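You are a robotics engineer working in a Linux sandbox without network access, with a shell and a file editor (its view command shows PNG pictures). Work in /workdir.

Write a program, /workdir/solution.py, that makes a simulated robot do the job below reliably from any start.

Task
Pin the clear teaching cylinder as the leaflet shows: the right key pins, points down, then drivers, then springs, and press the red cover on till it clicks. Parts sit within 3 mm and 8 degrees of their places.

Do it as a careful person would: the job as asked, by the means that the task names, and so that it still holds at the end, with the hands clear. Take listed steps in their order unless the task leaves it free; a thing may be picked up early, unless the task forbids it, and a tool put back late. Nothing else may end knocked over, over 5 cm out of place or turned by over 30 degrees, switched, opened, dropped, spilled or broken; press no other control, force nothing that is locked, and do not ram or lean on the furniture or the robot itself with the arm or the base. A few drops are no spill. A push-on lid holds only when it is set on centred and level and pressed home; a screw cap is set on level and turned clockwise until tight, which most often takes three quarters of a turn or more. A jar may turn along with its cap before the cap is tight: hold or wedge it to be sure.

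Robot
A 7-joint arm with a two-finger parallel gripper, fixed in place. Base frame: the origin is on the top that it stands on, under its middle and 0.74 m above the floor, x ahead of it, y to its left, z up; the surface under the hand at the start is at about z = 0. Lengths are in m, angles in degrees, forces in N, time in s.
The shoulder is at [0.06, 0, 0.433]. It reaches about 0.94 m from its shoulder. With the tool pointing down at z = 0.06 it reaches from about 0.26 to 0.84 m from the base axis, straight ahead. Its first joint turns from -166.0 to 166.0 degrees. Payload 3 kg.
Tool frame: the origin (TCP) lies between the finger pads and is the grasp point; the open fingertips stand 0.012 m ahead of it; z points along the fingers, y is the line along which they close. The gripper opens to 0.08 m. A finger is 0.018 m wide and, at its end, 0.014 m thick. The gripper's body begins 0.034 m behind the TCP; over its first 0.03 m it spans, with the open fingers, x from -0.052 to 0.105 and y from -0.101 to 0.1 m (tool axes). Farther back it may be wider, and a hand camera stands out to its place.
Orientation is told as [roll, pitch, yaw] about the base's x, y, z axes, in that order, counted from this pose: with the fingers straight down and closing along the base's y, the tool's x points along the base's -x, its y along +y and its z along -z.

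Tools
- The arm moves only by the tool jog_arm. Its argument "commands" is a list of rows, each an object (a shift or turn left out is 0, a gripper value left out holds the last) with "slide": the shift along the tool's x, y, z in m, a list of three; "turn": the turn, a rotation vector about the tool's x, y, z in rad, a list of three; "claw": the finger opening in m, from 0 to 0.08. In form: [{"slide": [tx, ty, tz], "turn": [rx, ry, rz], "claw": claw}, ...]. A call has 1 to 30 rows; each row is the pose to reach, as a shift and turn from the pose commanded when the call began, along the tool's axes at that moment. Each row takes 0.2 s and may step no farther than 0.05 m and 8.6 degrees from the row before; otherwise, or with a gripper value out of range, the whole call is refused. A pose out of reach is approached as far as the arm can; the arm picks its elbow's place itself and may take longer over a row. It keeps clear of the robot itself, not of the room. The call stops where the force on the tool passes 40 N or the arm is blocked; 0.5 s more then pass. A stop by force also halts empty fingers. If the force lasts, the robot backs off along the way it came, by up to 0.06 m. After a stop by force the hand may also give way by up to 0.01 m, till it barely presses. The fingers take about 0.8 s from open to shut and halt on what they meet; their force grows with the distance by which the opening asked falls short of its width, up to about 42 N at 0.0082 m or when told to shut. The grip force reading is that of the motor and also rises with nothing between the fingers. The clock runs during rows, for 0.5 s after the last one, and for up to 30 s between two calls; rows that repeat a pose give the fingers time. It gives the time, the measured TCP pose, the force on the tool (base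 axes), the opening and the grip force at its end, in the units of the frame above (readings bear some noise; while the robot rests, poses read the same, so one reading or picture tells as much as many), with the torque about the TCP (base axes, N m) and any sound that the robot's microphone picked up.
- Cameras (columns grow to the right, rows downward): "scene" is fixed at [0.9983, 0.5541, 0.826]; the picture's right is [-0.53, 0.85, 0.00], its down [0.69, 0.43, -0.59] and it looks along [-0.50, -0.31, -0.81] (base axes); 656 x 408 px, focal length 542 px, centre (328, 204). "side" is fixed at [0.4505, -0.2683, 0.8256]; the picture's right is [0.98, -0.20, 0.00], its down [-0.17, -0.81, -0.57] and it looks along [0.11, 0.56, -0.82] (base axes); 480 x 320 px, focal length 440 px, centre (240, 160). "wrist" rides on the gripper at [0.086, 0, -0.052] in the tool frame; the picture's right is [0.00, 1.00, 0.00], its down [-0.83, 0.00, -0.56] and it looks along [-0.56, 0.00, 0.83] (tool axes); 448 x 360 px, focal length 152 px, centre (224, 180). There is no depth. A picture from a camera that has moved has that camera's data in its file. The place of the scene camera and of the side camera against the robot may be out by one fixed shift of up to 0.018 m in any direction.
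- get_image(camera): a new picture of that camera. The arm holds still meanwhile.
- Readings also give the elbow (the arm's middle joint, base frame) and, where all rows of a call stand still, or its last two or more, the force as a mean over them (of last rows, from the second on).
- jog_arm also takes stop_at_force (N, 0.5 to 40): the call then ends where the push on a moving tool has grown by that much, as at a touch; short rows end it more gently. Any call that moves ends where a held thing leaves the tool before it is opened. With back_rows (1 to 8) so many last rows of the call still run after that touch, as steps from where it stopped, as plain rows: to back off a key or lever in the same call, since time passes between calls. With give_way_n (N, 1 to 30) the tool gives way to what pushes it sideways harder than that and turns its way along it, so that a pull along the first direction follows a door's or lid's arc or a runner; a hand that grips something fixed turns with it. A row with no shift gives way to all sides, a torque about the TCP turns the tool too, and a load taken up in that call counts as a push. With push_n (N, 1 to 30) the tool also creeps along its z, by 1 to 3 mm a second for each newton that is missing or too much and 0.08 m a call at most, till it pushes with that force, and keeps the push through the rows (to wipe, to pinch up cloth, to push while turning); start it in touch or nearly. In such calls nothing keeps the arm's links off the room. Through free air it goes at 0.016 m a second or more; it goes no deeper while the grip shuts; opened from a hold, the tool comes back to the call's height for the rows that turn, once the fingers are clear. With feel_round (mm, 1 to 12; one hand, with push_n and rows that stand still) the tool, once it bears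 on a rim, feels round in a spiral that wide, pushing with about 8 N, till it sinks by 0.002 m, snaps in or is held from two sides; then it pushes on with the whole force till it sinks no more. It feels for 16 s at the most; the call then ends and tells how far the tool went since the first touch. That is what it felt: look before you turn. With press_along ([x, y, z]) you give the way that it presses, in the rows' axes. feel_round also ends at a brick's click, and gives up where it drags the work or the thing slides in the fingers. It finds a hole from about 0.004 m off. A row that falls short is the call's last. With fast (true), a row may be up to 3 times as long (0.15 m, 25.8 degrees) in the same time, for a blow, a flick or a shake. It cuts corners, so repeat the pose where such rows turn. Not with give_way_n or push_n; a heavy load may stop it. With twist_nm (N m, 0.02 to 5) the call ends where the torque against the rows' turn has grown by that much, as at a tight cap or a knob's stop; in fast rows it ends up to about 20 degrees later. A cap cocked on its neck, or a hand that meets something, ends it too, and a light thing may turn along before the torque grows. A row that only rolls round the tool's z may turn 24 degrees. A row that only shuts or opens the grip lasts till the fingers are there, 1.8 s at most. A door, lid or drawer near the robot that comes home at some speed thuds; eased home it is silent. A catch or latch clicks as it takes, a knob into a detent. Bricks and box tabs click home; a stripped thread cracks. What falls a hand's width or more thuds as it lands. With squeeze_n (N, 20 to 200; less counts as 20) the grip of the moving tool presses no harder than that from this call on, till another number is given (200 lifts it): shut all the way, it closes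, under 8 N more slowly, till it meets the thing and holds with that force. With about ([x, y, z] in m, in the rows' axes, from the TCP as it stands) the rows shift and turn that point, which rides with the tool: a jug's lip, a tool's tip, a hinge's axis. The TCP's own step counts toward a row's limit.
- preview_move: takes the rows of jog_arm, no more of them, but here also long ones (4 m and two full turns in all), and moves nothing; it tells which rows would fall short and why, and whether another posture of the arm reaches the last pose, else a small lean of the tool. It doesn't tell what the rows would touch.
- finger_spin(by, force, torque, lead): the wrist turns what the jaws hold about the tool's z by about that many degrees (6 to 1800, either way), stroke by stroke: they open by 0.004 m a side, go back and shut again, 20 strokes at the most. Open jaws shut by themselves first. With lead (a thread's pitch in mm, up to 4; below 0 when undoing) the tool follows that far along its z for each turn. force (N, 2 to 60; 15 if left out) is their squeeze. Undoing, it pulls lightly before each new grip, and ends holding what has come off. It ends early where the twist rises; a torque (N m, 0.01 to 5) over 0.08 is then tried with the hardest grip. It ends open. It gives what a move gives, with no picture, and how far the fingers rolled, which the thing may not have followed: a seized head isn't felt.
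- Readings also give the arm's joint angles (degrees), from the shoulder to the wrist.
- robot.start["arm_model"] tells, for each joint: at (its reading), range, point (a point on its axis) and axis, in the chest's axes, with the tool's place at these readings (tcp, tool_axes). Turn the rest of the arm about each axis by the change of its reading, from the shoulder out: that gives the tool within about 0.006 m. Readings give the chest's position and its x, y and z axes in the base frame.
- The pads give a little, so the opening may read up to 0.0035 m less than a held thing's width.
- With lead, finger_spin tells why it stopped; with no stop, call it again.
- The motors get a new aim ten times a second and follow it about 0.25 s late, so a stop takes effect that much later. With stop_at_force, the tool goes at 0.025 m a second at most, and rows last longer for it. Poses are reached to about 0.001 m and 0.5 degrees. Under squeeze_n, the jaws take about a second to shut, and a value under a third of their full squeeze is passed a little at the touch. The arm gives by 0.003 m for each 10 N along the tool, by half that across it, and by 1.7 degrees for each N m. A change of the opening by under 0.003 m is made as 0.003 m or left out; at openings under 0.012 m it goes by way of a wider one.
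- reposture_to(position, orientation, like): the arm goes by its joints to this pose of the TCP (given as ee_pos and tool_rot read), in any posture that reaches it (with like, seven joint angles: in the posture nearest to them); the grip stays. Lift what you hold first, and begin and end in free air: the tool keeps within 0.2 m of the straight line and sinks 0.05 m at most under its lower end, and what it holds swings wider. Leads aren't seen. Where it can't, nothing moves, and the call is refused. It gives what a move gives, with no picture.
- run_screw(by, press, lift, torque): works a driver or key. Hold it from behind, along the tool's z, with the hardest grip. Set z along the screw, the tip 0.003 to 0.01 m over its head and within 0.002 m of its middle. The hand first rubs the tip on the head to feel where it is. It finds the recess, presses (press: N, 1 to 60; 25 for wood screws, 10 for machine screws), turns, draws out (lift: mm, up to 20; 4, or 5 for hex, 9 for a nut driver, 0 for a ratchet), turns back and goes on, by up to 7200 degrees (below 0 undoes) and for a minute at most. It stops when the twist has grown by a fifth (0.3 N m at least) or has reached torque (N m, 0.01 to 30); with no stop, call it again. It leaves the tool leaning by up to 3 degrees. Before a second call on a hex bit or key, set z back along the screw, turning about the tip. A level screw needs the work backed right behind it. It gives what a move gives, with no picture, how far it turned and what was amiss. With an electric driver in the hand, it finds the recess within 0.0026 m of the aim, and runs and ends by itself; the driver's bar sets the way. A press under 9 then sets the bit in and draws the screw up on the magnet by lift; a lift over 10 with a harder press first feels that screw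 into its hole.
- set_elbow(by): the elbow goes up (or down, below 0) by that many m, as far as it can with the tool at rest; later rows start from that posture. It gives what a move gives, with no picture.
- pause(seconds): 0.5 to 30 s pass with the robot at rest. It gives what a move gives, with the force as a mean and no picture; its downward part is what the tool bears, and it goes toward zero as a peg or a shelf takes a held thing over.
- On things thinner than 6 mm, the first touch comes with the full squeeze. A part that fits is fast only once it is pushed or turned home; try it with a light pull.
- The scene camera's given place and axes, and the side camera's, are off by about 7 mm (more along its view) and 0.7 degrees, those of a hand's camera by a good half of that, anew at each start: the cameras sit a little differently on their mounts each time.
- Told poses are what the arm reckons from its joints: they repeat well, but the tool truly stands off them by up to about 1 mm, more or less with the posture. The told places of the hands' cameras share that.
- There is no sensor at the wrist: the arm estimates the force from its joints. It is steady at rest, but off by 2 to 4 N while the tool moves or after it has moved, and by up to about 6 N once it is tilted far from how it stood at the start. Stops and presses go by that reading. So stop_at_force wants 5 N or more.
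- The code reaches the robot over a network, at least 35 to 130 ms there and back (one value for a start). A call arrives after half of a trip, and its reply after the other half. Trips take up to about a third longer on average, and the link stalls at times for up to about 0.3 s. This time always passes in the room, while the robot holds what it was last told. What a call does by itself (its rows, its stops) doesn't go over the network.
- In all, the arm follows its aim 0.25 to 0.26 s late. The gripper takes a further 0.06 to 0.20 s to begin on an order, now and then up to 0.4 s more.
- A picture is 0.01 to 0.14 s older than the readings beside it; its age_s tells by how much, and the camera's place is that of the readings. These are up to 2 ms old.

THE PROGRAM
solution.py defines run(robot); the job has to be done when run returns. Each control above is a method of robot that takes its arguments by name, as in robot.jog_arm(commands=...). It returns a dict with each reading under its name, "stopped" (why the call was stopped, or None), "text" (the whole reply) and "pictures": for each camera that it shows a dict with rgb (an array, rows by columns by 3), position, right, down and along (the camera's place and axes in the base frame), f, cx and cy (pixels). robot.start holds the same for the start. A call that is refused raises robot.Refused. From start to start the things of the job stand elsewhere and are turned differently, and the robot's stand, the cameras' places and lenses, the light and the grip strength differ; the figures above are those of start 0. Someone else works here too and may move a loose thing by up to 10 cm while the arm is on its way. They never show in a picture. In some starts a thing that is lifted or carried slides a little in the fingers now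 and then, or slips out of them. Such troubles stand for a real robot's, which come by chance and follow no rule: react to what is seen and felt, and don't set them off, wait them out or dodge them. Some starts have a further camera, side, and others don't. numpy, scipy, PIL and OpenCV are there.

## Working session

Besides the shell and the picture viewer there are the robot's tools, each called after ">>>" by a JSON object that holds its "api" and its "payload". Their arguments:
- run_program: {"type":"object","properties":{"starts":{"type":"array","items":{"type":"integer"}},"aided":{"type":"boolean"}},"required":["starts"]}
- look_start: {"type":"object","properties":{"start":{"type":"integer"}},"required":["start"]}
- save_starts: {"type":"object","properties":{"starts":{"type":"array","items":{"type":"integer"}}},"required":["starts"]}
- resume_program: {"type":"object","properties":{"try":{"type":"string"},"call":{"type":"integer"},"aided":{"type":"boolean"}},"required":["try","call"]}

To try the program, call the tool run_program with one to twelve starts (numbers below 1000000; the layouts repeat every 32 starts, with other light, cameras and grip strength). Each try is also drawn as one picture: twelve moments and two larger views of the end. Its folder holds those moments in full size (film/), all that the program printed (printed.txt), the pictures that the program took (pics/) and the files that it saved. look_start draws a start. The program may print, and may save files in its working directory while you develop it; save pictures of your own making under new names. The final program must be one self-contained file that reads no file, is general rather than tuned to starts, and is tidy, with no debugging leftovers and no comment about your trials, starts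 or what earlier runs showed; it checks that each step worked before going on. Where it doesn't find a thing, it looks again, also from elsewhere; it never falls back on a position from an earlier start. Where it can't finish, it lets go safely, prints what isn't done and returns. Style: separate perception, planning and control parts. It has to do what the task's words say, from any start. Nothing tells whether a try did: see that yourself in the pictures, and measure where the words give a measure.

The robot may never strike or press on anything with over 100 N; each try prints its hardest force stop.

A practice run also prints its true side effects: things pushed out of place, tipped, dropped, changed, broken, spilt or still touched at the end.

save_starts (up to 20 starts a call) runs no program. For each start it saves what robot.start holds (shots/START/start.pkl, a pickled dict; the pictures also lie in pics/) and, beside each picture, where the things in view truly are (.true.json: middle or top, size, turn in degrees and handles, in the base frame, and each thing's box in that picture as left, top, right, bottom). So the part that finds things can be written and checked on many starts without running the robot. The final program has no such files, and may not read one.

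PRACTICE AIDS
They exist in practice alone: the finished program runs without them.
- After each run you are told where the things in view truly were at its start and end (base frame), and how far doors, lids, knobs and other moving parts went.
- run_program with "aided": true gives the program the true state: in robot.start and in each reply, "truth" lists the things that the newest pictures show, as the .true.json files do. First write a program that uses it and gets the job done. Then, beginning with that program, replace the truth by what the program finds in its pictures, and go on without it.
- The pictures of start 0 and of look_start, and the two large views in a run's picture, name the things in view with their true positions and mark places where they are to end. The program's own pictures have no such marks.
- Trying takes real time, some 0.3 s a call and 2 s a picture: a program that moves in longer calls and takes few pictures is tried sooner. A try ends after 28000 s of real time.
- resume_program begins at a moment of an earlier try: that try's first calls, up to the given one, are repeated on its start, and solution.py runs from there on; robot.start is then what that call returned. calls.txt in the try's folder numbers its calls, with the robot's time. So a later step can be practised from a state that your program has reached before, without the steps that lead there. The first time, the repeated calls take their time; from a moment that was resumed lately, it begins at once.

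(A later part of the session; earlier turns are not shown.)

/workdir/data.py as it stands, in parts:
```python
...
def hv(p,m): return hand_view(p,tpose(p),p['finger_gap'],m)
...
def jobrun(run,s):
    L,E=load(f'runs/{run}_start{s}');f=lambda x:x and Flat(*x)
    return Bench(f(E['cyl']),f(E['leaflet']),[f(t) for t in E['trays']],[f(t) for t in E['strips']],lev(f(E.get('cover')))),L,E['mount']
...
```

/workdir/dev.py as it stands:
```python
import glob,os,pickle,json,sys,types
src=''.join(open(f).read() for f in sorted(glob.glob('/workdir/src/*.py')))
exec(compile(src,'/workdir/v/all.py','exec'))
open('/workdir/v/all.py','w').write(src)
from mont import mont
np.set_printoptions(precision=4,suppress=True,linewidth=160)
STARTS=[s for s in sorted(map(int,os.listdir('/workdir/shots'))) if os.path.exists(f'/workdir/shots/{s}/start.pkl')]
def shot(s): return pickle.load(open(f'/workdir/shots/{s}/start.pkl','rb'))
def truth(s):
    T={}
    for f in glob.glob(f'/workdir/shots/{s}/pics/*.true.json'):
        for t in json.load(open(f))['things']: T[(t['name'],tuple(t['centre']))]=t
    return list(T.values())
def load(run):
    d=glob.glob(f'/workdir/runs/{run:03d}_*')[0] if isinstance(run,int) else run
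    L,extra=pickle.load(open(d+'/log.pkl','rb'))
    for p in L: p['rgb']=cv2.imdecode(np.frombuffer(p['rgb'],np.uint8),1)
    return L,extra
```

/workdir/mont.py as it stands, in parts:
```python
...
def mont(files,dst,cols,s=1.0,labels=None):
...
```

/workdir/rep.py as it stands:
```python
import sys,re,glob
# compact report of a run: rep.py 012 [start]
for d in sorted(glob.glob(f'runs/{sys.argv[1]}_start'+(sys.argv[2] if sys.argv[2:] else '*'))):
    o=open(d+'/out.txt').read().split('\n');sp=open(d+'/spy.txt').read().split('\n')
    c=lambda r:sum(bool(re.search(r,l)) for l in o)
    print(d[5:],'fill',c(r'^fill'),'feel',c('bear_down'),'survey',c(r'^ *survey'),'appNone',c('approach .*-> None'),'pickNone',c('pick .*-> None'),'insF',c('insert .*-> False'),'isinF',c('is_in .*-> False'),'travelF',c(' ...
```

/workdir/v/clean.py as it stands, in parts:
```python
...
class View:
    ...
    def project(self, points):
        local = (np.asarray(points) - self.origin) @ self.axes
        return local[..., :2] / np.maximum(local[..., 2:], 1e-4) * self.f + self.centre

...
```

>>> {"api": "run_program", "payload": {"starts": [2,3,5,7,9,20], "aided": true}}

```text
start 2: the program ran to its end; ended at 580 s after 387 calls; force stops 1, the hardest at 40 N; side effects: none; picture: runs/017_start2/film.png
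truly, at the start (base frame, m): green key pin middle [0.273, 0.566, 0.018], turned 90.0 degrees; brass driver pin middle [0.319, 0.278, 0.015], turned 86.0 degrees; pin spring middle [0.275, 0.663, 0.016], turned 85.0 degrees; red key pin middle [0.273, 0.478, 0.015], turned 90.0 degrees; brass driver pin middle [0.277, 0.282, 0.015], turned 86.0 degrees; pin spring middle [0.273, 0.615, 0.012], turned 157.0 degrees; purple key pin middle [0.37, 0.559, 0.017], turned -106.0 degrees; brass driver pin middle [0.235, 0.285, 0.015], turned 86.0 degrees; pin spring middle [0.192, 0.67, 0.016], turned 85.0 degrees; yellow key pin middle [0.273, 0.522, 0.017], turned 90.0 degrees; brass driver pin middle [0.193, 0.288, 0.015], turned 86.0 degrees; pin spring middle [0.15, 0.673, 0.016], turned 85.0 degrees; blue key pin middle [0.308, 0.377, 0.016], turned 43.0 degrees; brass driver pin middle [0.045, 0.327, 0.011], turned 170.0 degrees; pin spring middle [0.065, 0.481, 0.012], turned 120.0 degrees; red spring cover middle [0.159, 0.764, 0.008], turned 149.0 degrees
truly, at the end (base frame, m): green key pin middle [0.165, 0.47, 0.067], turned 92.0 degrees; brass driver pin middle [0.164, 0.554, 0.092], turned 13.0 degrees; pin spring middle [0.164, 0.512, 0.115], turned 166.0 degrees; red key pin middle [0.164, 0.491, 0.07], turned 90.0 degrees; brass driver pin middle [0.164, 0.511, 0.092], turned -176.0 degrees; pin spring middle [0.164, 0.554, 0.115], turned -123.0 degrees; purple key pin middle [0.165, 0.512, 0.064], turned -15.0 degrees; brass driver pin middle [0.165, 0.491, 0.092], turned 14.0 degrees; pin spring middle [0.165, 0.47, 0.115], turned 145.0 degrees; yellow key pin middle [0.164, 0.533, 0.069], turned 91.0 degrees; brass driver pin middle [0.164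, 0.533, 0.092], turned 166.0 degrees; pin spring middle [0.165, 0.49, 0.115], turned 133.0 degrees; blue key pin middle [0.164, 0.554, 0.066], turned 142.0 degrees; brass driver pin middle [0.165, 0.47, 0.092], turned 80.0 degrees; pin spring middle [0.163, 0.533, 0.115], turned 105.0 degrees; red spring cover middle [0.164, 0.512, 0.128], turned 90.0 degrees
Done: the key pins, drivers and springs are in, and the cover has clicked.

start 3: the program ran to its end; ended at 574 s after 365 calls; force stops 0; side effects: none; picture: runs/017_start3/film.png
truly, at the start (base frame, m): green key pin middle [0.555, 0.324, 0.018], turned 47.0 degrees; brass driver pin middle [0.384, 0.113, 0.015], turned 46.0 degrees; pin spring middle [0.643, 0.243, 0.012], turned -102.0 degrees; red key pin middle [0.495, 0.26, 0.015], turned 47.0 degrees; brass driver pin middle [0.354, 0.142, 0.015], turned 46.0 degrees; pin spring middle [0.625, 0.327, 0.012], turned -96.0 degrees; purple key pin middle [0.554, 0.175, 0.017], turned -71.0 degrees; brass driver pin middle [0.324, 0.171, 0.015], turned 46.0 degrees; pin spring middle [0.611, 0.413, 0.016], turned 49.0 degrees; yellow key pin middle [0.525, 0.292, 0.017], turned 47.0 degrees; brass driver pin middle [0.293, 0.2, 0.015], turned 46.0 degrees; pin spring middle [0.58, 0.441, 0.016], turned 49.0 degrees; blue key pin middle [0.434, 0.077, 0.016], turned -71.0 degrees; brass driver pin middle [0.241, 0.322, 0.011], turned 16.0 degrees; pin spring middle [0.377, 0.478, 0.012], turned 49.0 degrees; red spring cover middle [0.708, 0.441, 0.008], turned 144.0 degrees
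truly, at the end (base frame, m): green key pin middle [0.416, 0.324, 0.067], turned 65.0 degrees; brass driver pin middle [0.476, 0.383, 0.092], turned 144.0 degrees; pin spring middle [0.415, 0.324, 0.115], turned 3.0 degrees; red key pin middle [0.431, 0.339, 0.07], turned 51.0 degrees; brass driver pin middle [0.461, 0.368, 0.092], turned 176.0 degrees; pin spring middle [0.46, 0.368, 0.115], turned -2.0 degrees; purple key pin middle [0.446, 0.353, 0.064], turned 11.0 degrees; brass driver pin middle [0.431, 0.339, 0.092], turned 131.0 degrees; yellow key pin middle [0.46, 0.369, 0.069], turned 57.0 degrees; brass driver pin middle [0.446, 0.354, 0.092], turned 114.0 degrees; blue key pin middle [0.475, 0.383, 0.066], turned 27.0 degrees; brass driver pin middle [0.415, 0.324, 0.092], turned 38.0 degrees; red spring cover middle [0.446, 0.354, 0.128], turned -135.0 degrees; teaching cylinder middle [0.431, 0.339, 0.064], turned 45.0 degrees; orange key pin middle [0.465, 0.226, 0.014], turned 47.0 degrees; pink key pin middle [0.576, 0.273, 0.023], turned 47.0 degrees
Done: the key pins, drivers and springs are in, and the cover has clicked.

start 5: the program ran to its end; ended at 661 s after 409 calls; force stops 1, the hardest at 40 N; side effects: none; picture: runs/017_start5/film.png
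truly, at the start (base frame, m): green key pin middle [0.572, 0.348, 0.018], turned 44.0 degrees; brass driver pin middle [0.459, 0.145, 0.015], turned 63.0 degrees; pin spring middle [0.683, 0.284, 0.012], turned 125.0 degrees; red key pin middle [0.509, 0.286, 0.015], turned 44.0 degrees; brass driver pin middle [0.422, 0.164, 0.015], turned 63.0 degrees; pin spring middle [0.637, 0.364, 0.012], turned 56.0 degrees; purple key pin middle [0.642, 0.269, 0.017], turned 158.0 degrees; brass driver pin middle [0.384, 0.184, 0.015], turned 63.0 degrees; pin spring middle [0.644, 0.432, 0.016], turned 44.0 degrees; yellow key pin middle [0.541, 0.317, 0.017], turned 44.0 degrees; brass driver pin middle [0.347, 0.203, 0.015], turned 63.0 degrees; pin spring middle [0.614, 0.463, 0.016], turned 44.0 degrees; blue key pin middle [0.614, 0.227, 0.016], turned -44.0 degrees; brass driver pin middle [0.321, 0.362, 0.011], turned -115.0 degrees; pin spring middle [0.502, 0.536, 0.012], turned 145.0 degrees; red spring cover middle [0.672, 0.544, 0.008], turned 140.0 degrees
truly, at the end (base frame, m): green key pin middle [0.449, 0.355, 0.067], turned 46.0 degrees; brass driver pin middle [0.495, 0.399, 0.092], turned 149.0 degrees; pin spring middle [0.479, 0.384, 0.115], turned -153.0 degrees; red key pin middle [0.464, 0.371, 0.07], turned 44.0 degrees; brass driver pin middle [0.464, 0.37, 0.092], turned 144.0 degrees; pin spring middle [0.509, 0.414, 0.115], turned 160.0 degrees; purple key pin middle [0.479, 0.385, 0.064], turned -122.0 degrees; brass driver pin middle [0.449, 0.355, 0.092], turned 146.0 degrees; pin spring middle [0.449, 0.355, 0.115], turned 121.0 degrees; yellow key pin middle [0.494, 0.399, 0.069], turned 43.0 degrees; brass driver pin middle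 [0.479, 0.385, 0.092], turned 127.0 degrees; pin spring middle [0.465, 0.37, 0.115], turned 117.0 degrees; blue key pin middle [0.509, 0.414, 0.066], turned 37.0 degrees; brass driver pin middle [0.509, 0.414, 0.092], turned -100.0 degrees; pin spring middle [0.495, 0.4, 0.115], turned 140.0 degrees; red spring cover middle [0.479, 0.385, 0.128], turned -135.0 degrees
Done: the key pins, drivers and springs are in, and the cover has clicked.

start 7: the program ran to its end; ended at 522 s after 339 calls; force stops 0; side effects: none; picture: runs/017_start7/film.png
truly, at the start (base frame, m): green key pin middle [0.545, 0.234, 0.018], turned 43.0 degrees; brass driver pin middle [0.439, 0.032, 0.015], turned 58.0 degrees; pin spring middle [0.709, 0.255, 0.012], turned -48.0 degrees; red key pin middle [0.481, 0.175, 0.015], turned 43.0 degrees; brass driver pin middle [0.404, 0.054, 0.015], turned 58.0 degrees; pin spring middle [0.581, 0.274, 0.012], turned -158.0 degrees; purple key pin middle [0.531, 0.153, 0.021], turned 43.0 degrees; brass driver pin middle [0.368, 0.076, 0.015], turned 58.0 degrees; pin spring middle [0.598, 0.343, 0.016], turned 45.0 degrees; yellow key pin middle [0.513, 0.204, 0.017], turned 43.0 degrees; brass driver pin middle [0.333, 0.099, 0.015], turned 58.0 degrees; pin spring middle [0.568, 0.373, 0.016], turned 45.0 degrees; blue key pin middle [0.503, 0.02, 0.016], turned -86.0 degrees; brass driver pin middle [0.286, 0.273, 0.011], turned 160.0 degrees; pin spring middle [0.475, 0.427, 0.012], turned 148.0 degrees; red spring cover middle [0.634, 0.521, 0.008], turned 22.0 degrees
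truly, at the end (base frame, m): green key pin middle [0.412, 0.253, 0.067], turned 43.0 degrees; brass driver pin middle [0.412, 0.253, 0.092], turned -12.0 degrees; pin spring middle [0.412, 0.253, 0.115], turned 34.0 degrees; red key pin middle [0.428, 0.268, 0.07], turned 55.0 degrees; brass driver pin middle [0.472, 0.313, 0.092], turned 157.0 degrees; pin spring middle [0.472, 0.313, 0.115], turned -143.0 degrees; purple key pin middle [0.442, 0.282, 0.064], turned 103.0 degrees; brass driver pin middle [0.442, 0.283, 0.092], turned 150.0 degrees; pin spring middle [0.442, 0.283, 0.115], turned 119.0 degrees; yellow key pin middle [0.457, 0.297, 0.069], turned 40.0 degrees; brass driver pin middle [0.428, 0.268, 0.092], turned 138.0 degrees; pin spring middle [0.456, 0.298, 0.115], turned -30.0 degrees; blue key pin middle [0.471, 0.313, 0.066], turned -161.0 degrees; brass driver pin middle [0.456, 0.297, 0.092], turned 124.0 degrees; pin spring middle [0.427, 0.268, 0.115], turned 161.0 degrees; red spring cover middle [0.442, 0.283, 0.128], turned 45.0 degrees
Done: the key pins, drivers and springs are in, and the cover has clicked.

start 9: the program ran to its end; ended at 545 s after 327 calls; force stops 1, the hardest at 40 N; side effects: none; picture: runs/017_start9/film.png
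truly, at the start (base frame, m): green key pin middle [0.616, -0.223, 0.018], turned 0.0 degrees; brass driver pin middle [0.34, -0.243, 0.015], turned -4.0 degrees; pin spring middle [0.783, -0.333, 0.012], turned 139.0 degrees; red key pin middle [0.528, -0.223, 0.015], turned 0.0 degrees; brass driver pin middle [0.343, -0.201, 0.015], turned -4.0 degrees; pin spring middle [0.671, -0.26, 0.012], turned 62.0 degrees; purple key pin middle [0.55, -0.273, 0.021], turned 0.0 degrees; brass driver pin middle [0.346, -0.159, 0.015], turned -4.0 degrees; pin spring middle [0.737, -0.158, 0.016], turned 2.0 degrees; yellow key pin middle [0.572, -0.223, 0.017], turned 0.0 degrees; brass driver pin middle [0.349, -0.117, 0.015], turned -4.0 degrees; pin spring middle [0.735, -0.116, 0.016], turned 2.0 degrees; blue key pin middle [0.462, -0.326, 0.016], turned 7.0 degrees; brass driver pin middle [0.352, -0.075, 0.015], turned -4.0 degrees; pin spring middle [0.728, -0.021, 0.012], turned 64.0 degrees; red spring cover middle [0.854, -0.236, 0.008], turned 30.0 degrees
truly, at the end (base frame, m): green key pin middle [0.518, -0.116, 0.067], turned 0.0 degrees; brass driver pin middle [0.58, -0.117, 0.092], turned -76.0 degrees; pin spring middle [0.538, -0.116, 0.115], turned -131.0 degrees; red key pin middle [0.538, -0.117, 0.07], turned -11.0 degrees; brass driver pin middle [0.538, -0.117, 0.092], turned 121.0 degrees; pin spring middle [0.517, -0.117, 0.115], turned 160.0 degrees; purple key pin middle [0.559, -0.116, 0.064], turned 94.0 degrees; brass driver pin middle [0.517, -0.117, 0.092], turned 84.0 degrees; yellow key pin middle [0.58, -0.117, 0.069], turned 1.0 degrees; brass driver pin middle [0.601, -0.116, 0.092], turned 78.0 degrees; blue key pin middle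 [0.601, -0.116, 0.066], turned 103.0 degrees; brass driver pin middle [0.559, -0.117, 0.092], turned 79.0 degrees; pin spring middle [0.559, -0.117, 0.115], turned 72.0 degrees; red spring cover middle [0.559, -0.117, 0.128], turned 0.0 degrees; teaching cylinder middle [0.538, -0.117, 0.064], turned 0.0 degrees; orange key pin middle [0.484, -0.223, 0.014], turned 0.0 degrees
Done: the key pins, drivers and springs are in, and the cover has clicked.

start 20: the program ran to its end; ended at 483 s after 324 calls; force stops 0; side effects: none; picture: runs/017_start20/film.png
truly, at the start (base frame, m): green key pin middle [0.483, 0.271, 0.018], turned -179.0 degrees; brass driver pin middle [0.731, 0.254, 0.015], turned 171.0 degrees; pin spring middle [0.365, 0.362, 0.007], turned 177.0 degrees; red key pin middle [0.571, 0.271, 0.015], turned -179.0 degrees; brass driver pin middle [0.725, 0.212, 0.015], turned 171.0 degrees; pin spring middle [0.267, 0.2, 0.012], turned 171.0 degrees; purple key pin middle [0.526, 0.36, 0.017], turned 99.0 degrees; brass driver pin middle [0.719, 0.17, 0.015], turned 171.0 degrees; pin spring middle [0.385, 0.23, 0.016], turned 180.0 degrees; yellow key pin middle [0.527, 0.271, 0.017], turned -179.0 degrees; brass driver pin middle [0.712, 0.129, 0.015], turned 171.0 degrees; pin spring middle [0.36, 0.061, 0.012], turned -108.0 degrees; blue key pin middle [0.689, 0.309, 0.016], turned -61.0 degrees; brass driver pin middle [0.706, 0.087, 0.015], turned 171.0 degrees; pin spring middle [0.466, 0.016, 0.012], turned 94.0 degrees; red spring cover middle [0.243, 0.319, 0.008], turned -113.0 degrees
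truly, at the end (base frame, m): green key pin middle [0.576, 0.165, 0.067], turned 166.0 degrees; brass driver pin middle [0.576, 0.165, 0.092], turned -123.0 degrees; pin spring middle [0.576, 0.165, 0.115], turned 104.0 degrees; red key pin middle [0.555, 0.165, 0.07], turned -20.0 degrees; brass driver pin middle [0.534, 0.165, 0.092], turned -164.0 degrees; pin spring middle [0.513, 0.165, 0.115], turned -143.0 degrees; purple key pin middle [0.534, 0.165, 0.064], turned 122.0 degrees; brass driver pin middle [0.492, 0.165, 0.092], turned -137.0 degrees; pin spring middle [0.556, 0.165, 0.115], turned 166.0 degrees; yellow key pin middle [0.513, 0.164, 0.069], turned -22.0 degrees; brass driver pin middle [0.513, 0.164, 0.092], turned 79.0 degrees; pin spring middle [0.534, 0.165, 0.115], turned -54.0 degrees; blue key pin middle [0.492, 0.165, 0.066], turned -25.0 degrees; brass driver pin middle [0.555, 0.165, 0.092], turned 174.0 degrees; pin spring middle [0.492, 0.165, 0.115], turned 73.0 degrees; red spring cover middle [0.534, 0.165, 0.129], turned -180.0 degrees
Done: the key pins, drivers and springs are in, and the cover has clicked.
```

```bash
cd /workdir; python3 rep.py 017; for s in 2 3 5 7 9 20; do echo "== $s"; grep -E "is_in" runs/017_start$s/out.txt | awk '{printf "%s ", $NF}'; echo; grep -E "HARD" runs/017_start$s/spy.txt | cut -c1-90 | head -3; done
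```

```text
017_start2 fill 15 feel 5 survey 3 appNone 3 pickNone 0 insF 0 isinF 1 travelF 0 moveF 0 elbow 4 heard [('381', 'snap')] hard [('1', '40')] left [] []
017_start20 fill 15 feel 3 survey 1 appNone 0 pickNone 0 insF 0 isinF 0 travelF 0 moveF 0 elbow 2 heard [('318', 'snap')] hard [] left [] []
017_start3 fill 15 feel 7 survey 3 appNone 0 pickNone 1 insF 0 isinF 0 travelF 0 moveF 1 elbow 3 heard [('120', 'thud'), ('359', 'snap')] hard [] left ['120'] []
017_start5 fill 15 feel 14 survey 3 appNone 1 pickNone 1 insF 0 isinF 0 travelF 0 moveF 1 elbow 1 heard [('403', 'snap')] hard [('1', '40')] left ['269'] []
017_start7 fill 15 feel 8 survey 1 appNone 0 pickNone 0 insF 0 isinF 0 travelF 0 moveF 0 elbow 2 heard [('333', 'snap')] hard [] left [] []
017_start9 fill 15 feel 12 survey 1 appNone 0 pickNone 0 insF 0 isinF 0 travelF 0 moveF 0 elbow 2 heard [('321', 'snap')] hard [('1', '40')] left [] []
== 2
0.73 0.90 0.69 0.86 0.81 0.65 0.73 0.66 0.43 0.73 0.61 0.51 0.87 0.59 0.82 
92 jog fill/insert/bear_down 145.6 [0.1636, 0.5358, 0.14] [0.0, 0.0, 179.9] [2.0, -0.5, 1.
== 3
0.75 0.92 0.69 0.92 0.79 0.73 0.69 0.50 0.76 0.68 0.81 0.93 0.96 0.90 0.90 
== 5
0.76 0.91 0.72 0.84 0.84 0.60 0.62 0.62 0.61 0.60 0.66 0.81 0.76 0.72 0.82 
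42 jog fill/insert/bear_down 80.5 [0.4509, 0.3581, 0.1414] [0.0, -6.7, 135.2] [0.7, 0.5, 2
== 7
0.72 0.87 0.66 0.79 0.91 0.69 0.37 0.56 0.63 0.59 0.81 0.79 0.82 0.76 0.59 
== 9
0.76 0.90 0.72 0.84 0.84 0.63 0.63 0.47 0.74 0.63 0.73 0.91 0.99 0.78 0.73 
58 jog fill/insert/bear_down 102.1 [0.5439, -0.1137, 0.1405] [-0.2, 0.6, 90.2] [0.1, 0.8, 
== 20
0.70 0.94 0.81 0.92 0.92 0.72 0.72 0.73 0.72 0.72 0.84 0.66 0.60 0.86 0.66 
```

View /workdir/runs/017_start5/film.png

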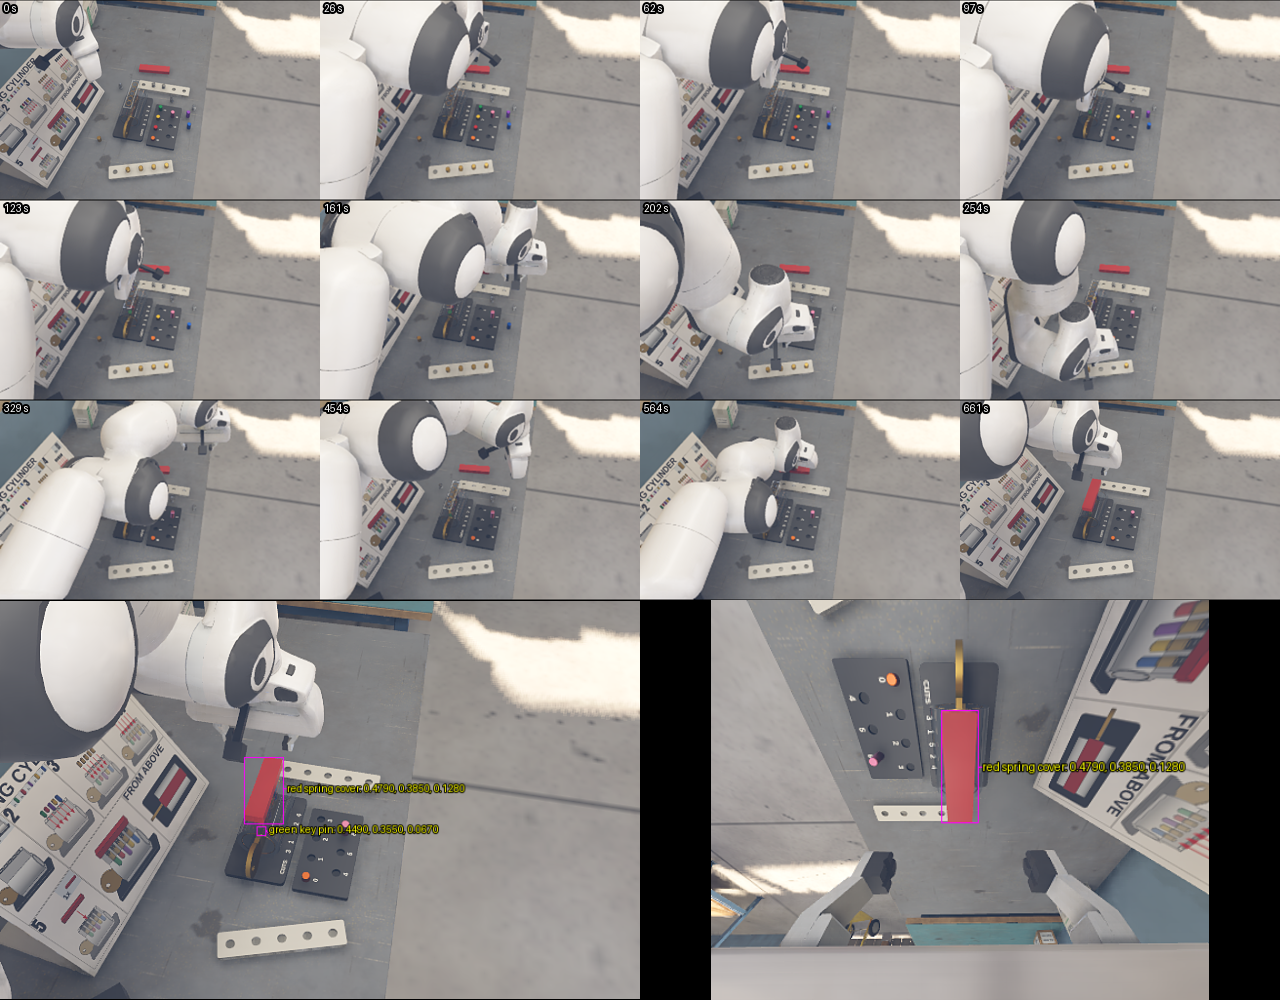

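```bash
cd /workdir && sed -n '117,121p' runs/017_start3/spy.txt | cut -c1-300; grep -A12 -E "pick .*-> None" runs/017_start3/out.txt | cut -c1-260 | head -16; echo; sed -n '267,270p' runs/017_start5/spy.txt | cut -c1-300; grep -B2 -A8 -E "pick .*-> None" runs/017_start5/out.txt | cut -c1-260
```

```text
117 img 34 fill/approach
118 jog fill/pick/lower/move 189.2 [0.3548, 0.1426, 0.0251] [-0.3, 0.2, 52.5] [0.3, -1.2, 0.8] 0.0285 [24.5, 39.6, 3.4, 156.1, 9.4, -15.9, -34.3] {'stop_at_force': 8}
119 jog fill/pick 190.8 [0.3548, 0.1426, 0.0251] [-0.3, 0.2, 52.5] [0.4, -1.2, 0.7] 0.0135 [24.5, 39.6, 3.4, 156.1, 9.4, -15.9, -34.3] {'squeeze_n': 25}
120 jog fill/pick/lift/move 192.7 [0.3555, 0.1433, 0.1799] [-0.2, 0.4, 52.5] [0.1, -0.6, 0.0] 0.0 [40.4, 0.6, -14.5, 168.2, -1.1, 11.5, -25.5]  heard: thud stopped in row 7: the held thing left the tool; the commanded pose is now the measured one
121 jog fill/let_go 193.9 [0.3553, 0.1433, 0.1799] [-0.2, 0.4, 52.5] [-0.1, -0.5, -0.1] 0.0279 [40.3, 0.6, -14.5, 168.2, -1.1, 11.5, -25.6] 
 pick #117-120 opt[driver(354.3 142.4 15.0 0.66) P(354.3 142.4 25.5|53 0 0) g28] -> None
 let_go #120-122 -> None
 tour #122-136 -> [7]
 survey #136-136 [7] -> None F(445.9 354.0 45.1) S(707.6 441.7 8.0|0.0 0.0 143.8) 1 2 orange(463.6 230.3 9.5 0.38) driver(240.2 322.4 11.0 0.67) driver(323.7 170.4 15.0 0.64) driver(293.6 199.6 15.0 0.64) pink(576.8 274.1 22.5 0.36) spring(643.5 242.9 12.0 0.6
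 approach #136-143 opt[driver(240.2 322.4 11.0 0.67) P(240.2 322.4 21.5|105 0 0) g28] driver(240.2 322.4 11.0 0.67) -> opt[driver(240.6 322.1 11.0 0.69) P(240.6 322.1 21.5|105 0 0) g28] err [-0.2  0.4  0. ] brass 
 pick #143-146 opt[driver(240.6 322.1 11.0 0.69) P(240.6 322.1 21.5|105 0 0) g28] -> driver_135(0.4 0.5 10.2 0.69)
  check_cylinder #148-148  -> None F(445.8 353.8 45.0) inhand [-0.1  0.5 10.5] tilt 0
  lower #149-150 P(416.2 324.8 141.5|135 -0 0) -> False P(416.6 325.2 148.9|135 -0 0) [0.2, -0.3, 1.0] 
  bear_down #150-151 -> False P(415.8 324.3 140.5|135 0 0) [0.3, -0.3, 0.8] it sank and bears again, or is held from two sides
 insert #146-153 driver_135(0.4 0.5 10.2 0.69) 0 -> True
  check_cylinder #154-154  -> None F(445.6 353.7 45.1)
 is_in #153-154 driver 0 -> True 0.73
fill #110-154 driver 0 -> None

267 jog fill/pick/lower/move 442.9 [0.5017, 0.5361, 0.0225] [0.2, -0.2, 127.5] [1.6, 1.0, 1.0] 0.0283 [48.6, 63.9, 2.2, 81.3, -3.0, 35.0, -75.5] {'stop_at_force': 8}
268 jog fill/pick 444.2 [0.5017, 0.5361, 0.0225] [0.2, -0.2, 127.5] [1.7, 1.1, 0.9] 0.0135 [48.6, 63.9, 2.2, 81.3, -3.0, 35.0, -75.5] {'squeeze_n': 25}
269 jog fill/pick/lift/move 445.6 [0.5009, 0.5356, 0.104] [-0.1, -0.3, 127.5] [0.4, 0.5, 0.6] 0.0 [47.8, 52.7, 3.1, 88.7, -3.6, 38.5, -75.0]  stopped in row 4: the held thing left the tool; the commanded pose is now the measured one
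270 jog fill/let_go 446.7 [0.5006, 0.5354, 0.104] [-0.2, -0.3, 127.5] [0.8, -0.5, 0.3] 0.028 [47.8, 52.6, 3.1, 88.9, -3.6, 38.4, -75.0] 
   move #268-269 P(501.7 536.1 37.5|128 -0 0) P(501.7 536.1 180.0|128 -0 0) -> False P(500.9 535.6 104.0|128 -0 -0) [0.4, 0.5, 0.6] the held thing left the tool
  lift #268-269 -> False
 pick #266-269 opt[spring(501.4 536.1 12.0 0.68) P(501.4 536.1 22.0|128 0 0) g28] -> None
 let_go #269-271 -> None
 tour #271-289 -> [8]
 survey #289-289 [8] -> None F(479.3 384.7 44.2) S(669.3 541.3 8.0|0.0 0.0 140.8) 1 2 orange(478.4 254.2 13.5 0.51) pink(592.0 294.9 22.5 0.25) spring(681.6 285.0 12.0 0.57) spring(502.6 535.9 12.0 0.57) spring(636.1 363.9 12.0 0.50)
 approach #289-296 opt[spring(681.6 285.0 12.0 0.57) P(681.6 285.0 22.0|53 0 0) g28] spring(681.6 285.0 12.0 0.57) -> opt[spring(683.4 284.1 12.0 0.73) P(683.4 284.1 22.0|53 0 0) g28] err [-0.4 -0.3  0. ] pin sp
 pick #296-299 opt[spring(683.4 284.1 12.0 0.73) P(683.4 284.1 22.0|53 0 0) g28] -> spring_-90(-0.5 -0.0 9.7 0.73)
  check_cylinder #301-301  -> None F(479.2 384.6 44.3) inhand [ 0.2 -0.1 10.2] tilt 0
 insert #299-305 spring_-90(-0.5 -0.0 9.7 0.73) 2 -> True
  check_cylinder #306-306  -> None F(479.2 384.4 44.1)
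```

```bash
cd /workdir && grep -E "bear_down|inhand|lower|approach " runs/017_start5/out.txt | cut -c1-250 | head -24; sed -n '39,43p' runs/017_start5/spy.txt | cut -c1-420
```

```text
 approach #29-34 opt[green(572.3 347.9 18.0 0.46) P(572.7 347.5 31.0|135 -7 0) g28] green(572.3 347.9 18.0 0.46) -> opt[green(571.4 348.4 18.0 0.52) P(571.8 348.1 31.0|135 -7 0) g28] err [-0.7  0.1  0.1] green 
  check_cylinder #39-39  -> None F(480.8 388.4 45.0) inhand [ 1.   0.4 12.4] tilt 0
  lower #40-41 P(451.9 358.0 142.5|135 -7 0) -> False P(451.7 358.4 144.0|135 -7 0) [-0.7, 1.6, 0.9] 
  bear_down #41-42 -> False P(450.9 358.1 141.4|135 -7 0) [0.7, 0.5, 2.1] the force on the tool passed its limit at 40 N (the readings are from 
 approach #45-50 opt[red(509.1 285.9 15.0 0.50) P(509.4 285.5 26.5|135 -7 0) g28] red(509.1 285.9 15.0 0.50) -> opt[red(507.8 287.6 15.0 0.59) P(508.1 287.2 26.5|135 -7 0) g28] err [-2.  -0.2  0.2] red ke
  check_cylinder #55-55  -> None F(480.4 387.7 45.1) inhand [ 2.6 -0.  10.1] tilt 0
  lower #56-57 P(465.7 372.7 142.5|135 -7 0) -> False P(465.4 373.9 146.8|135 -7 0) [0.2, 1.7, 0.6] 
  bear_down #57-58 -> False P(463.9 374.1 141.2|135 -7 0) [0.4, 1.3, 1.8] it sank and bears again, or is held from two sides
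 approach #61-68 opt[purple(642.7 268.2 17.0 0.53) P(642.7 268.2 32.0|53 0 0) g28] purple(642.7 268.2 17.0 0.53) -> opt[purple(642.4 268.7 17.0 0.56) P(642.4 268.7 32.0|53 0 0) g28] err [-0.  -0.5  0. ] purple
  check_cylinder #73-73  -> None F(480.2 387.8 45.1) inhand [-0.1 -0.1 14.9] tilt 0
  lower #74-75 P(480.3 387.8 141.5|135 -0 0) -> False P(480.7 388.4 156.0|135 -0 -0) [0.1, 0.1, 1.5] 
  bear_down #75-76 -> False P(479.0 388.6 140.6|134 0 0) [1.2, 0.2, 1.6] it sank and bears again, or is held from two sides
 approach #79-84 opt[yellow(541.5 318.8 16.5 0.34) P(541.8 318.4 28.0|135 -7 0) g28] yellow(541.5 318.8 16.5 0.34) -> opt[yellow(539.3 318.3 16.5 0.55) P(539.7 318.0 28.0|135 -7 0) g28] err [-1.4 -0.5  0.7] yellow
  check_cylinder #89-89  -> None F(479.9 387.9 45.0) inhand [ 3.2 -0.  12.1] tilt 1
  lower #90-91 P(495.3 403.1 142.5|135 -7 0) -> False P(495.1 404.0 149.5|135 -7 0) [-0.9, 0.4, 2.2] 
  bear_down #91-92 -> False P(493.7 403.5 141.3|135 -7 0) [1.3, 1.0, 2.4] it sank and bears again, or is held from two sides
 approach #95-102 opt[blue(614.3 226.0 15.5 0.62) P(614.3 226.0 29.0|52 0 0) g28] blue(614.3 226.0 15.5 0.62) -> opt[blue(614.0 226.9 15.5 0.67) P(614.0 226.9 29.0|52 0 0) g28] err [ 0.1 -0.1  0.5] blue k
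  check_cylinder #107-107  -> None F(480.0 388.0 45.0) inhand [-0.4 -0.3 13.9] tilt 0
 approach #112-120 opt[driver(321.0 362.6 11.0 0.47) P(321.0 362.6 21.5|-8 0 0) g28] driver(321.0 362.6 11.0 0.47) -> None
 approach #120-128 opt[driver(384.1 183.8 15.0 0.47) P(384.1 183.8 25.5|60 0 0) g28] driver(384.1 183.8 15.0 0.47) -> opt[driver(384.0 183.8 15.0 0.55) P(384.0 183.8 25.5|60 0 0) g28] err [ 0.2 -0.1  0. ] brass 
  check_cylinder #133-133  -> None F(479.8 387.9 45.0) inhand [ 0.2  0.2 10.6] tilt 0
 approach #138-145 opt[driver(421.5 164.4 15.0 0.46) P(421.5 164.4 25.5|52 0 0) g28] driver(421.5 164.4 15.0 0.46) -> opt[driver(421.5 164.5 15.0 0.55) P(421.5 164.5 25.5|52 0 0) g28] err [-0.1  0.7  0. ] brass 
  check_cylinder #150-150  -> None F(479.5 388.3 45.1) inhand [ 1.  -0.2  9.8] tilt 0
  lower #151-152 P(464.7 374.0 141.5|135 -0 0) -> False P(465.3 374.4 147.8|135 -1 0) [-0.7, 0.8, 1.5] 
39 img 15 fill/insert
40 jog fill/insert/lower/move 74.7 [0.4526, 0.3589, 0.1582] [0.0, -6.8, 135.2] [-0.3, 0.0, 1.3] 0.0135 [19.7, 27.7, 20.2, 129.7, -5.8, 25.0, -92.1] {'stop_at_force': 7}
41 jog fill/insert/lower/move 78.0 [0.4517, 0.3584, 0.144] [0.0, -6.8, 135.2] [-0.7, 1.6, 0.9] 0.0135 [20.3, 29.7, 19.4, 129.4, -6.8, 23.4, -91.6] {'stop_at_force': 5} stopped in row 14: the force on the tool changed by as much as was asked; the commanded po
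42 jog fill/insert/bear_down 80.5 [0.4509, 0.3581, 0.1414] [0.0, -6.7, 135.2] [0.7, 0.5, 2.1] 0.0135 [20.5, 30.0, 19.2, 129.4, -7.1, 23.1, -91.4] {'push_n': 6, 'feel_round': 4} the tool went since the first touch: [-0.0007, -0.0005, 0.0] stopped in row 3: the force on the tool passed its limit at 40 N (the readings are from af HARD stops so far: 1, the hardest at 40 N
43 jog fill/insert/release 81.9 [0.4509, 0.358, 0.1414] [0.0, -6.8, 135.2] [0.5, 0.1, 1.7] 0.0215 [20.4, 30.0, 19.2, 129.4, -7.0, 23.1, -91.4] 
```

```bash
cd /workdir && grep -E "approach |pick |insert |lower|bear_down|inhand" runs/016_start0/out.txt | cut -c1-235 | sed -n '1,44p'; cat mont.py
```

```text
 approach #29-34 opt[green(558.3 313.3 18.0 0.51) P(558.3 313.3 30.0|135 0 0) g28] green(558.3 313.3 18.0 0.51) -> opt[green(557.7 313.2 18.0 0.54) P(557.7 313.2 30.0|135 0 0) g28] err [-0.3  0.1 -0. ] green 
 pick #34-37 opt[green(557.7 313.2 18.0 0.54) P(557.7 313.2 30.0|135 0 0) g28] -> green_45(0.6 0.1 12.3 0.54)
 insert #37-40 green_45(0.6 0.1 12.3 0.54) 0 -> False
 approach #56-63 opt[green_132(545.9 252.3 17.0 0.49) P(541.4 257.4 26.5|132 22 0) g28] green_132(545.9 252.3 17.0 0.49) -> opt[green_136(545.4 251.4 17.0 0.75) P(540.5 256.1 26.5|136 22 0) g28] err [-1.   0.1  0.7] green 
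 pick #63-66 opt[green_136(545.4 251.4 17.0 0.75) P(540.5 256.1 26.5|136 22 0) g28] -> green_-180(3.3 0.2 11.9 0.75)
  check_cylinder #68-68  -> None F(445.4 353.6 45.0) inhand [ 4.2 -0.5 12.4] tilt 0
  lower #69-70 P(422.8 317.2 142.3|135 -68 0) -> False P(422.9 317.3 149.9|135 -68 1) [0.1, -2.8, 2.1] 
  bear_down #70-71 -> False P(423.6 316.1 140.3|135 -68 1) [-2.1, -0.6, 3.3] it sank and bears again, or is held from two sides
 insert #66-73 green_-180(3.3 0.2 11.9 0.75) 0 -> True
 approach #74-79 opt[red(496.1 251.6 15.0 0.44) P(496.1 251.6 25.5|135 0 0) g28] red(496.1 251.6 15.0 0.44) -> opt[red(494.6 251.1 15.0 0.58) P(494.6 251.1 25.5|135 0 0) g28] err [-1.1  0.9  0. ] red ke
 pick #79-82 opt[red(494.6 251.1 15.0 0.58) P(494.6 251.1 25.5|135 0 0) g28] -> red_-90(0.0 0.2 10.4 0.58)
 insert #82-85 red_-90(0.0 0.2 10.4 0.58) 1 -> False
 approach #104-110 opt[red(480.5 273.2 11.0 0.45) P(481.2 272.5 27.4|135 -15 0) g28] red(480.5 273.2 11.0 0.45) -> opt[red(480.4 271.9 11.0 0.46) P(481.2 271.2 27.4|135 -15 0) g28] err [ 4.9  0.5 -2.3] red ke
 pick #110-113 opt[red(480.4 271.9 11.0 0.46) P(481.2 271.2 27.4|135 -15 0) g28] -> red_-179(3.2 -0.1 16.2 0.46)
  check_cylinder #115-115  -> None F(445.4 353.0 44.8) inhand [-2.1 -0.9 18.3] tilt 39
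  lower #116-117 P(431.3 337.4 143.4|135 -15 0) -> False P(432.8 337.5 154.3|135 -15 0) [-0.5, -2.4, 0.2] 
  bear_down #117-118 -> False P(434.7 334.7 145.9|135 -15 0) [-0.4, -0.8, -0.6] it sank and bears again, or is held from two sides
  check_cylinder #120-120  -> None F(445.5 353.2 44.8) inhand [-6.   0.5 12.6] tilt 84
  lower #121-122 P(431.3 337.6 143.4|135 -15 0) -> False P(431.7 337.8 145.2|135 -15 0) [0.5, -3.2, -0.8] 
  bear_down #122-123 -> True P(438.8 335.2 144.2|136 -15 -0) [-1.2, 1.2, 4.3] None
 insert #113-125 red_-179(3.2 -0.1 16.2 0.46) 1 -> True
 approach #148-155 opt[purple(530.1 118.4 17.0 0.60) P(530.1 118.4 32.0|45 0 0) g28] purple(530.1 118.4 17.0 0.60) -> opt[purple(529.0 118.1 17.0 0.63) P(529.0 118.1 32.0|45 0 0) g28] err [0.6 0.7 0. ] purple
 pick #155-158 opt[purple(529.0 118.1 17.0 0.63) P(529.0 118.1 32.0|45 0 0) g28] -> purple_-56(0.7 0.3 14.4 0.63)
 insert #158-161 purple_-56(0.7 0.3 14.4 0.63) 2 -> False
  approach #179-183 opt[purple_87(498.2 304.6 7.0 0.58) P(497.4 305.6 18.6|132 -24 0) g43] purple_87(498.2 304.6 7.0 0.58) -> opt[purple_88(498.3 303.6 7.0 0.63) P(497.4 304.5 18.6|134 -24 0) g43] err [ 0.5  0.1 -0.2] purple
  pick #183-186 opt[purple_88(498.3 303.6 7.0 0.63) P(497.4 304.5 18.6|134 -24 0) g43] -> purple_-132(6.1 0.1 10.2 0.63)
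 approach #222-230 opt[purple_132(404.6 141.1 7.0 0.65) P(400.0 146.2 16.5|132 22 0) g28] purple_132(404.6 141.1 7.0 0.65) -> opt[purple_132(403.3 141.1 7.0 0.66) P(398.7 146.2 16.5|132 22 0) g28] err [-0.5  0.5 -0.2] purple
 pick #230-233 opt[purple_132(403.3 141.1 7.0 0.66) P(398.7 146.2 16.5|132 22 0) g28] -> purple_180(2.9 -0.2 11.4 0.66)
  check_cylinder #235-235  -> None F(445.6 353.1 44.9) inhand [ 2.4  0.2 11.1] tilt 0
  lower #236-237 P(452.2 346.2 142.3|135 -68 0) -> False P(451.6 346.2 153.8|136 -68 -1) [-1.2, -0.4, 1.0] 
  bear_down #237-238 -> True P(450.2 344.2 152.9|134 -68 -0) [-5.7, 0.2, 7.1] None
  check_cylinder #240-240  -> None F(445.6 353.1 44.9) inhand [ 2.2 -0.1 10.7] tilt 0
  lower #241-242 P(452.2 346.2 142.3|135 -68 0) -> False P(452.0 346.6 153.0|136 -68 -1) [-1.9, -2.0, 3.4] 
  bear_down #242-243 -> True P(447.3 345.8 151.5|133 -68 1) [-3.7, -2.7, 3.6] None
  check_cylinder #245-245  -> None F(445.6 353.1 44.9) inhand [ 2.  -0.3 10.9] tilt 0
  lower #246-247 P(452.2 346.2 142.3|135 -68 0) -> False P(451.7 346.2 154.6|136 -68 -1) [-2.7, -1.7, 0.0] 
  bear_down #247-248 -> True P(446.4 344.6 151.4|131 -69 1) [-0.6, -0.5, 7.3] None
  check_cylinder #250-250  -> None F(445.6 353.1 44.9) inhand [ 2.6  0.4 11.2] tilt 1
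  lower #251-252 P(452.2 346.2 142.3|135 -68 0) -> False P(452.1 346.5 155.7|136 -68 -1) [-1.5, -0.8, 2.2] 
  bear_down #252-253 -> True P(452.7 351.2 151.4|132 -69 1) [-4.2, -1.1, 5.7] None
 insert #233-254 purple_180(2.9 -0.2 11.4 0.66) 2 -> False
 approach #277-284 opt[purple_-48(401.5 144.2 7.0 0.64) P(408.5 136.5 17.0|-48 37 0) g28] purple_-48(401.5 144.2 7.0 0.64) -> None
  approach #302-309 opt[purple_132(343.5 207.8 7.0 0.65) P(343.5 207.8 14.0|42 0 0) g43] purple_132(343.5 207.8 7.0 0.65) -> opt[purple_132(343.4 207.8 7.0 0.70) P(343.4 207.8 14.0|42 0 0) g43] err [0.6 0.2 0. ] purple
  pick #309-312 opt[purple_132(343.4 207.8 7.0 0.70) P(343.4 207.8 14.0|42 0 0) g43] -> purple_90(0.1 0.2 6.6 0.70)
import sys
from PIL import Image, ImageDraw
def mont(files,dst,cols,s=1.0,labels=None):
    ims=[Image.open(f).convert('RGB') if isinstance(f,str) else Image.fromarray(f) for f in files]
    ims=[i.resize((int(i.width*s),int(i.height*s)),Image.LANCZOS) for i in ims]
    w=max(i.width for i in ims);h=max(i.height for i in ims)
    rows=(len(ims)+cols-1)//cols
    M=Image.new('RGB',(w*cols,h*rows))
    for k,i in enumerate(ims):
        M.paste(i,((k%cols)*w,(k//cols)*h))
        l=labels[k] if labels else (files[k] if isinstance(files[k],str) else str(k))
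        ImageDraw.Draw(M).text(((k%cols)*w+3,(k//cols)*h+3),str(l)[-44:],fill=(255,255,0))
    M.save(dst)
if __name__=='__main__':
    mont(sys.argv[4:],sys.argv[1],int(sys.argv[2]),float(sys.argv[3]))
```

```bash
cd /workdir && grep -E "inhand" runs/016_start0/out.txt | awk '{print $2,$8,$9,$10,$11,$12,$13,$14}' | tr '\n' ';' | cut -c1-1500; cat > t49.py <<'EOF'
from data import *
B,L,m=jobrun('016',0)
ims=[];lab=[]
for p in L:
    T=[t for t in p['truth'] or [] if t['centre'][2]>.15 and 'key' in t['name']]
    if T and p['finger_gap']<.016 and 'insert' in p['tag'] and p['call'] not in (240,245,250,373,378,383):
        v=hv(p,m);t=T[0];im=np.clip(v.rgb,0,255).astype(np.uint8);x,y=v.project(np.array(t['centre'])).astype(int)
        ims.append(cv2.resize(im[y-40:y+40,x-40:x+40],None,fx=4,fy=4,interpolation=cv2.INTER_CUBIC));lab.append(f"{p['call']} {t['name'][:6]} tilt {t['tilt']} pitch {p['tool_rot'][1]}")
mont(ims[:12],'v/a.png',4,1,lab)
EOF
python3 t49.py
```

```text
#68-68 inhand [ 4.2 -0.5 12.4] tilt 0;#115-115 inhand [-2.1 -0.9 18.3] tilt 39 ;#120-120 inhand [-6. 0.5 12.6] tilt 84 ;#235-235 inhand [ 2.4 0.2 11.1] tilt 0;#240-240 inhand [ 2.2 -0.1 10.7] tilt 0;#245-245 inhand [ 2. -0.3 10.9] tilt 0;#250-250 inhand [ 2.6 0.4 11.2] tilt 1;#363-363 inhand [ 1.9 -0.7 11.3] tilt 0;#368-368 inhand [ 1.6 -0.2 11.3] tilt 0;#373-373 inhand [ 2. -0.1 11.7] tilt 0;#378-378 inhand [ 1.9 0.1 11.1] tilt 1;#419-419 inhand [ 0.6 -0.5 14. ] tilt;#424-424 inhand [ 0.8 -0.8 13.7] tilt 179;#429-429 inhand [ 0.6 0.1 13.7] tilt 180;#484-484 inhand [ 5.9 -0.2 4. ] tilt;#489-489 inhand [ 5.6 -0.1 3.5] tilt 180;#600-600 inhand [ 2.1 0. 13.8] tilt 0;#618-618 inhand [-3. 0. 12.5] tilt 0 ;#673-673 inhand [-1.3 -0.1 11.4] tilt 0 ;#690-690 inhand [-0.1 -0.3 10.9] tilt 0 ;#774-774 inhand [-1.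 0.4 11.2] tilt 0 ;#826-826 inhand [ 1.6 -0.2 14.6] tilt 179;#877-877 inhand [-0. -0.2 10.4] tilt 0 ;#894-894 inhand [ 0.2 -0.3 10.5] tilt 0;#911-911 inhand [-0.7 0.3 9.7] tilt 0 ;
```

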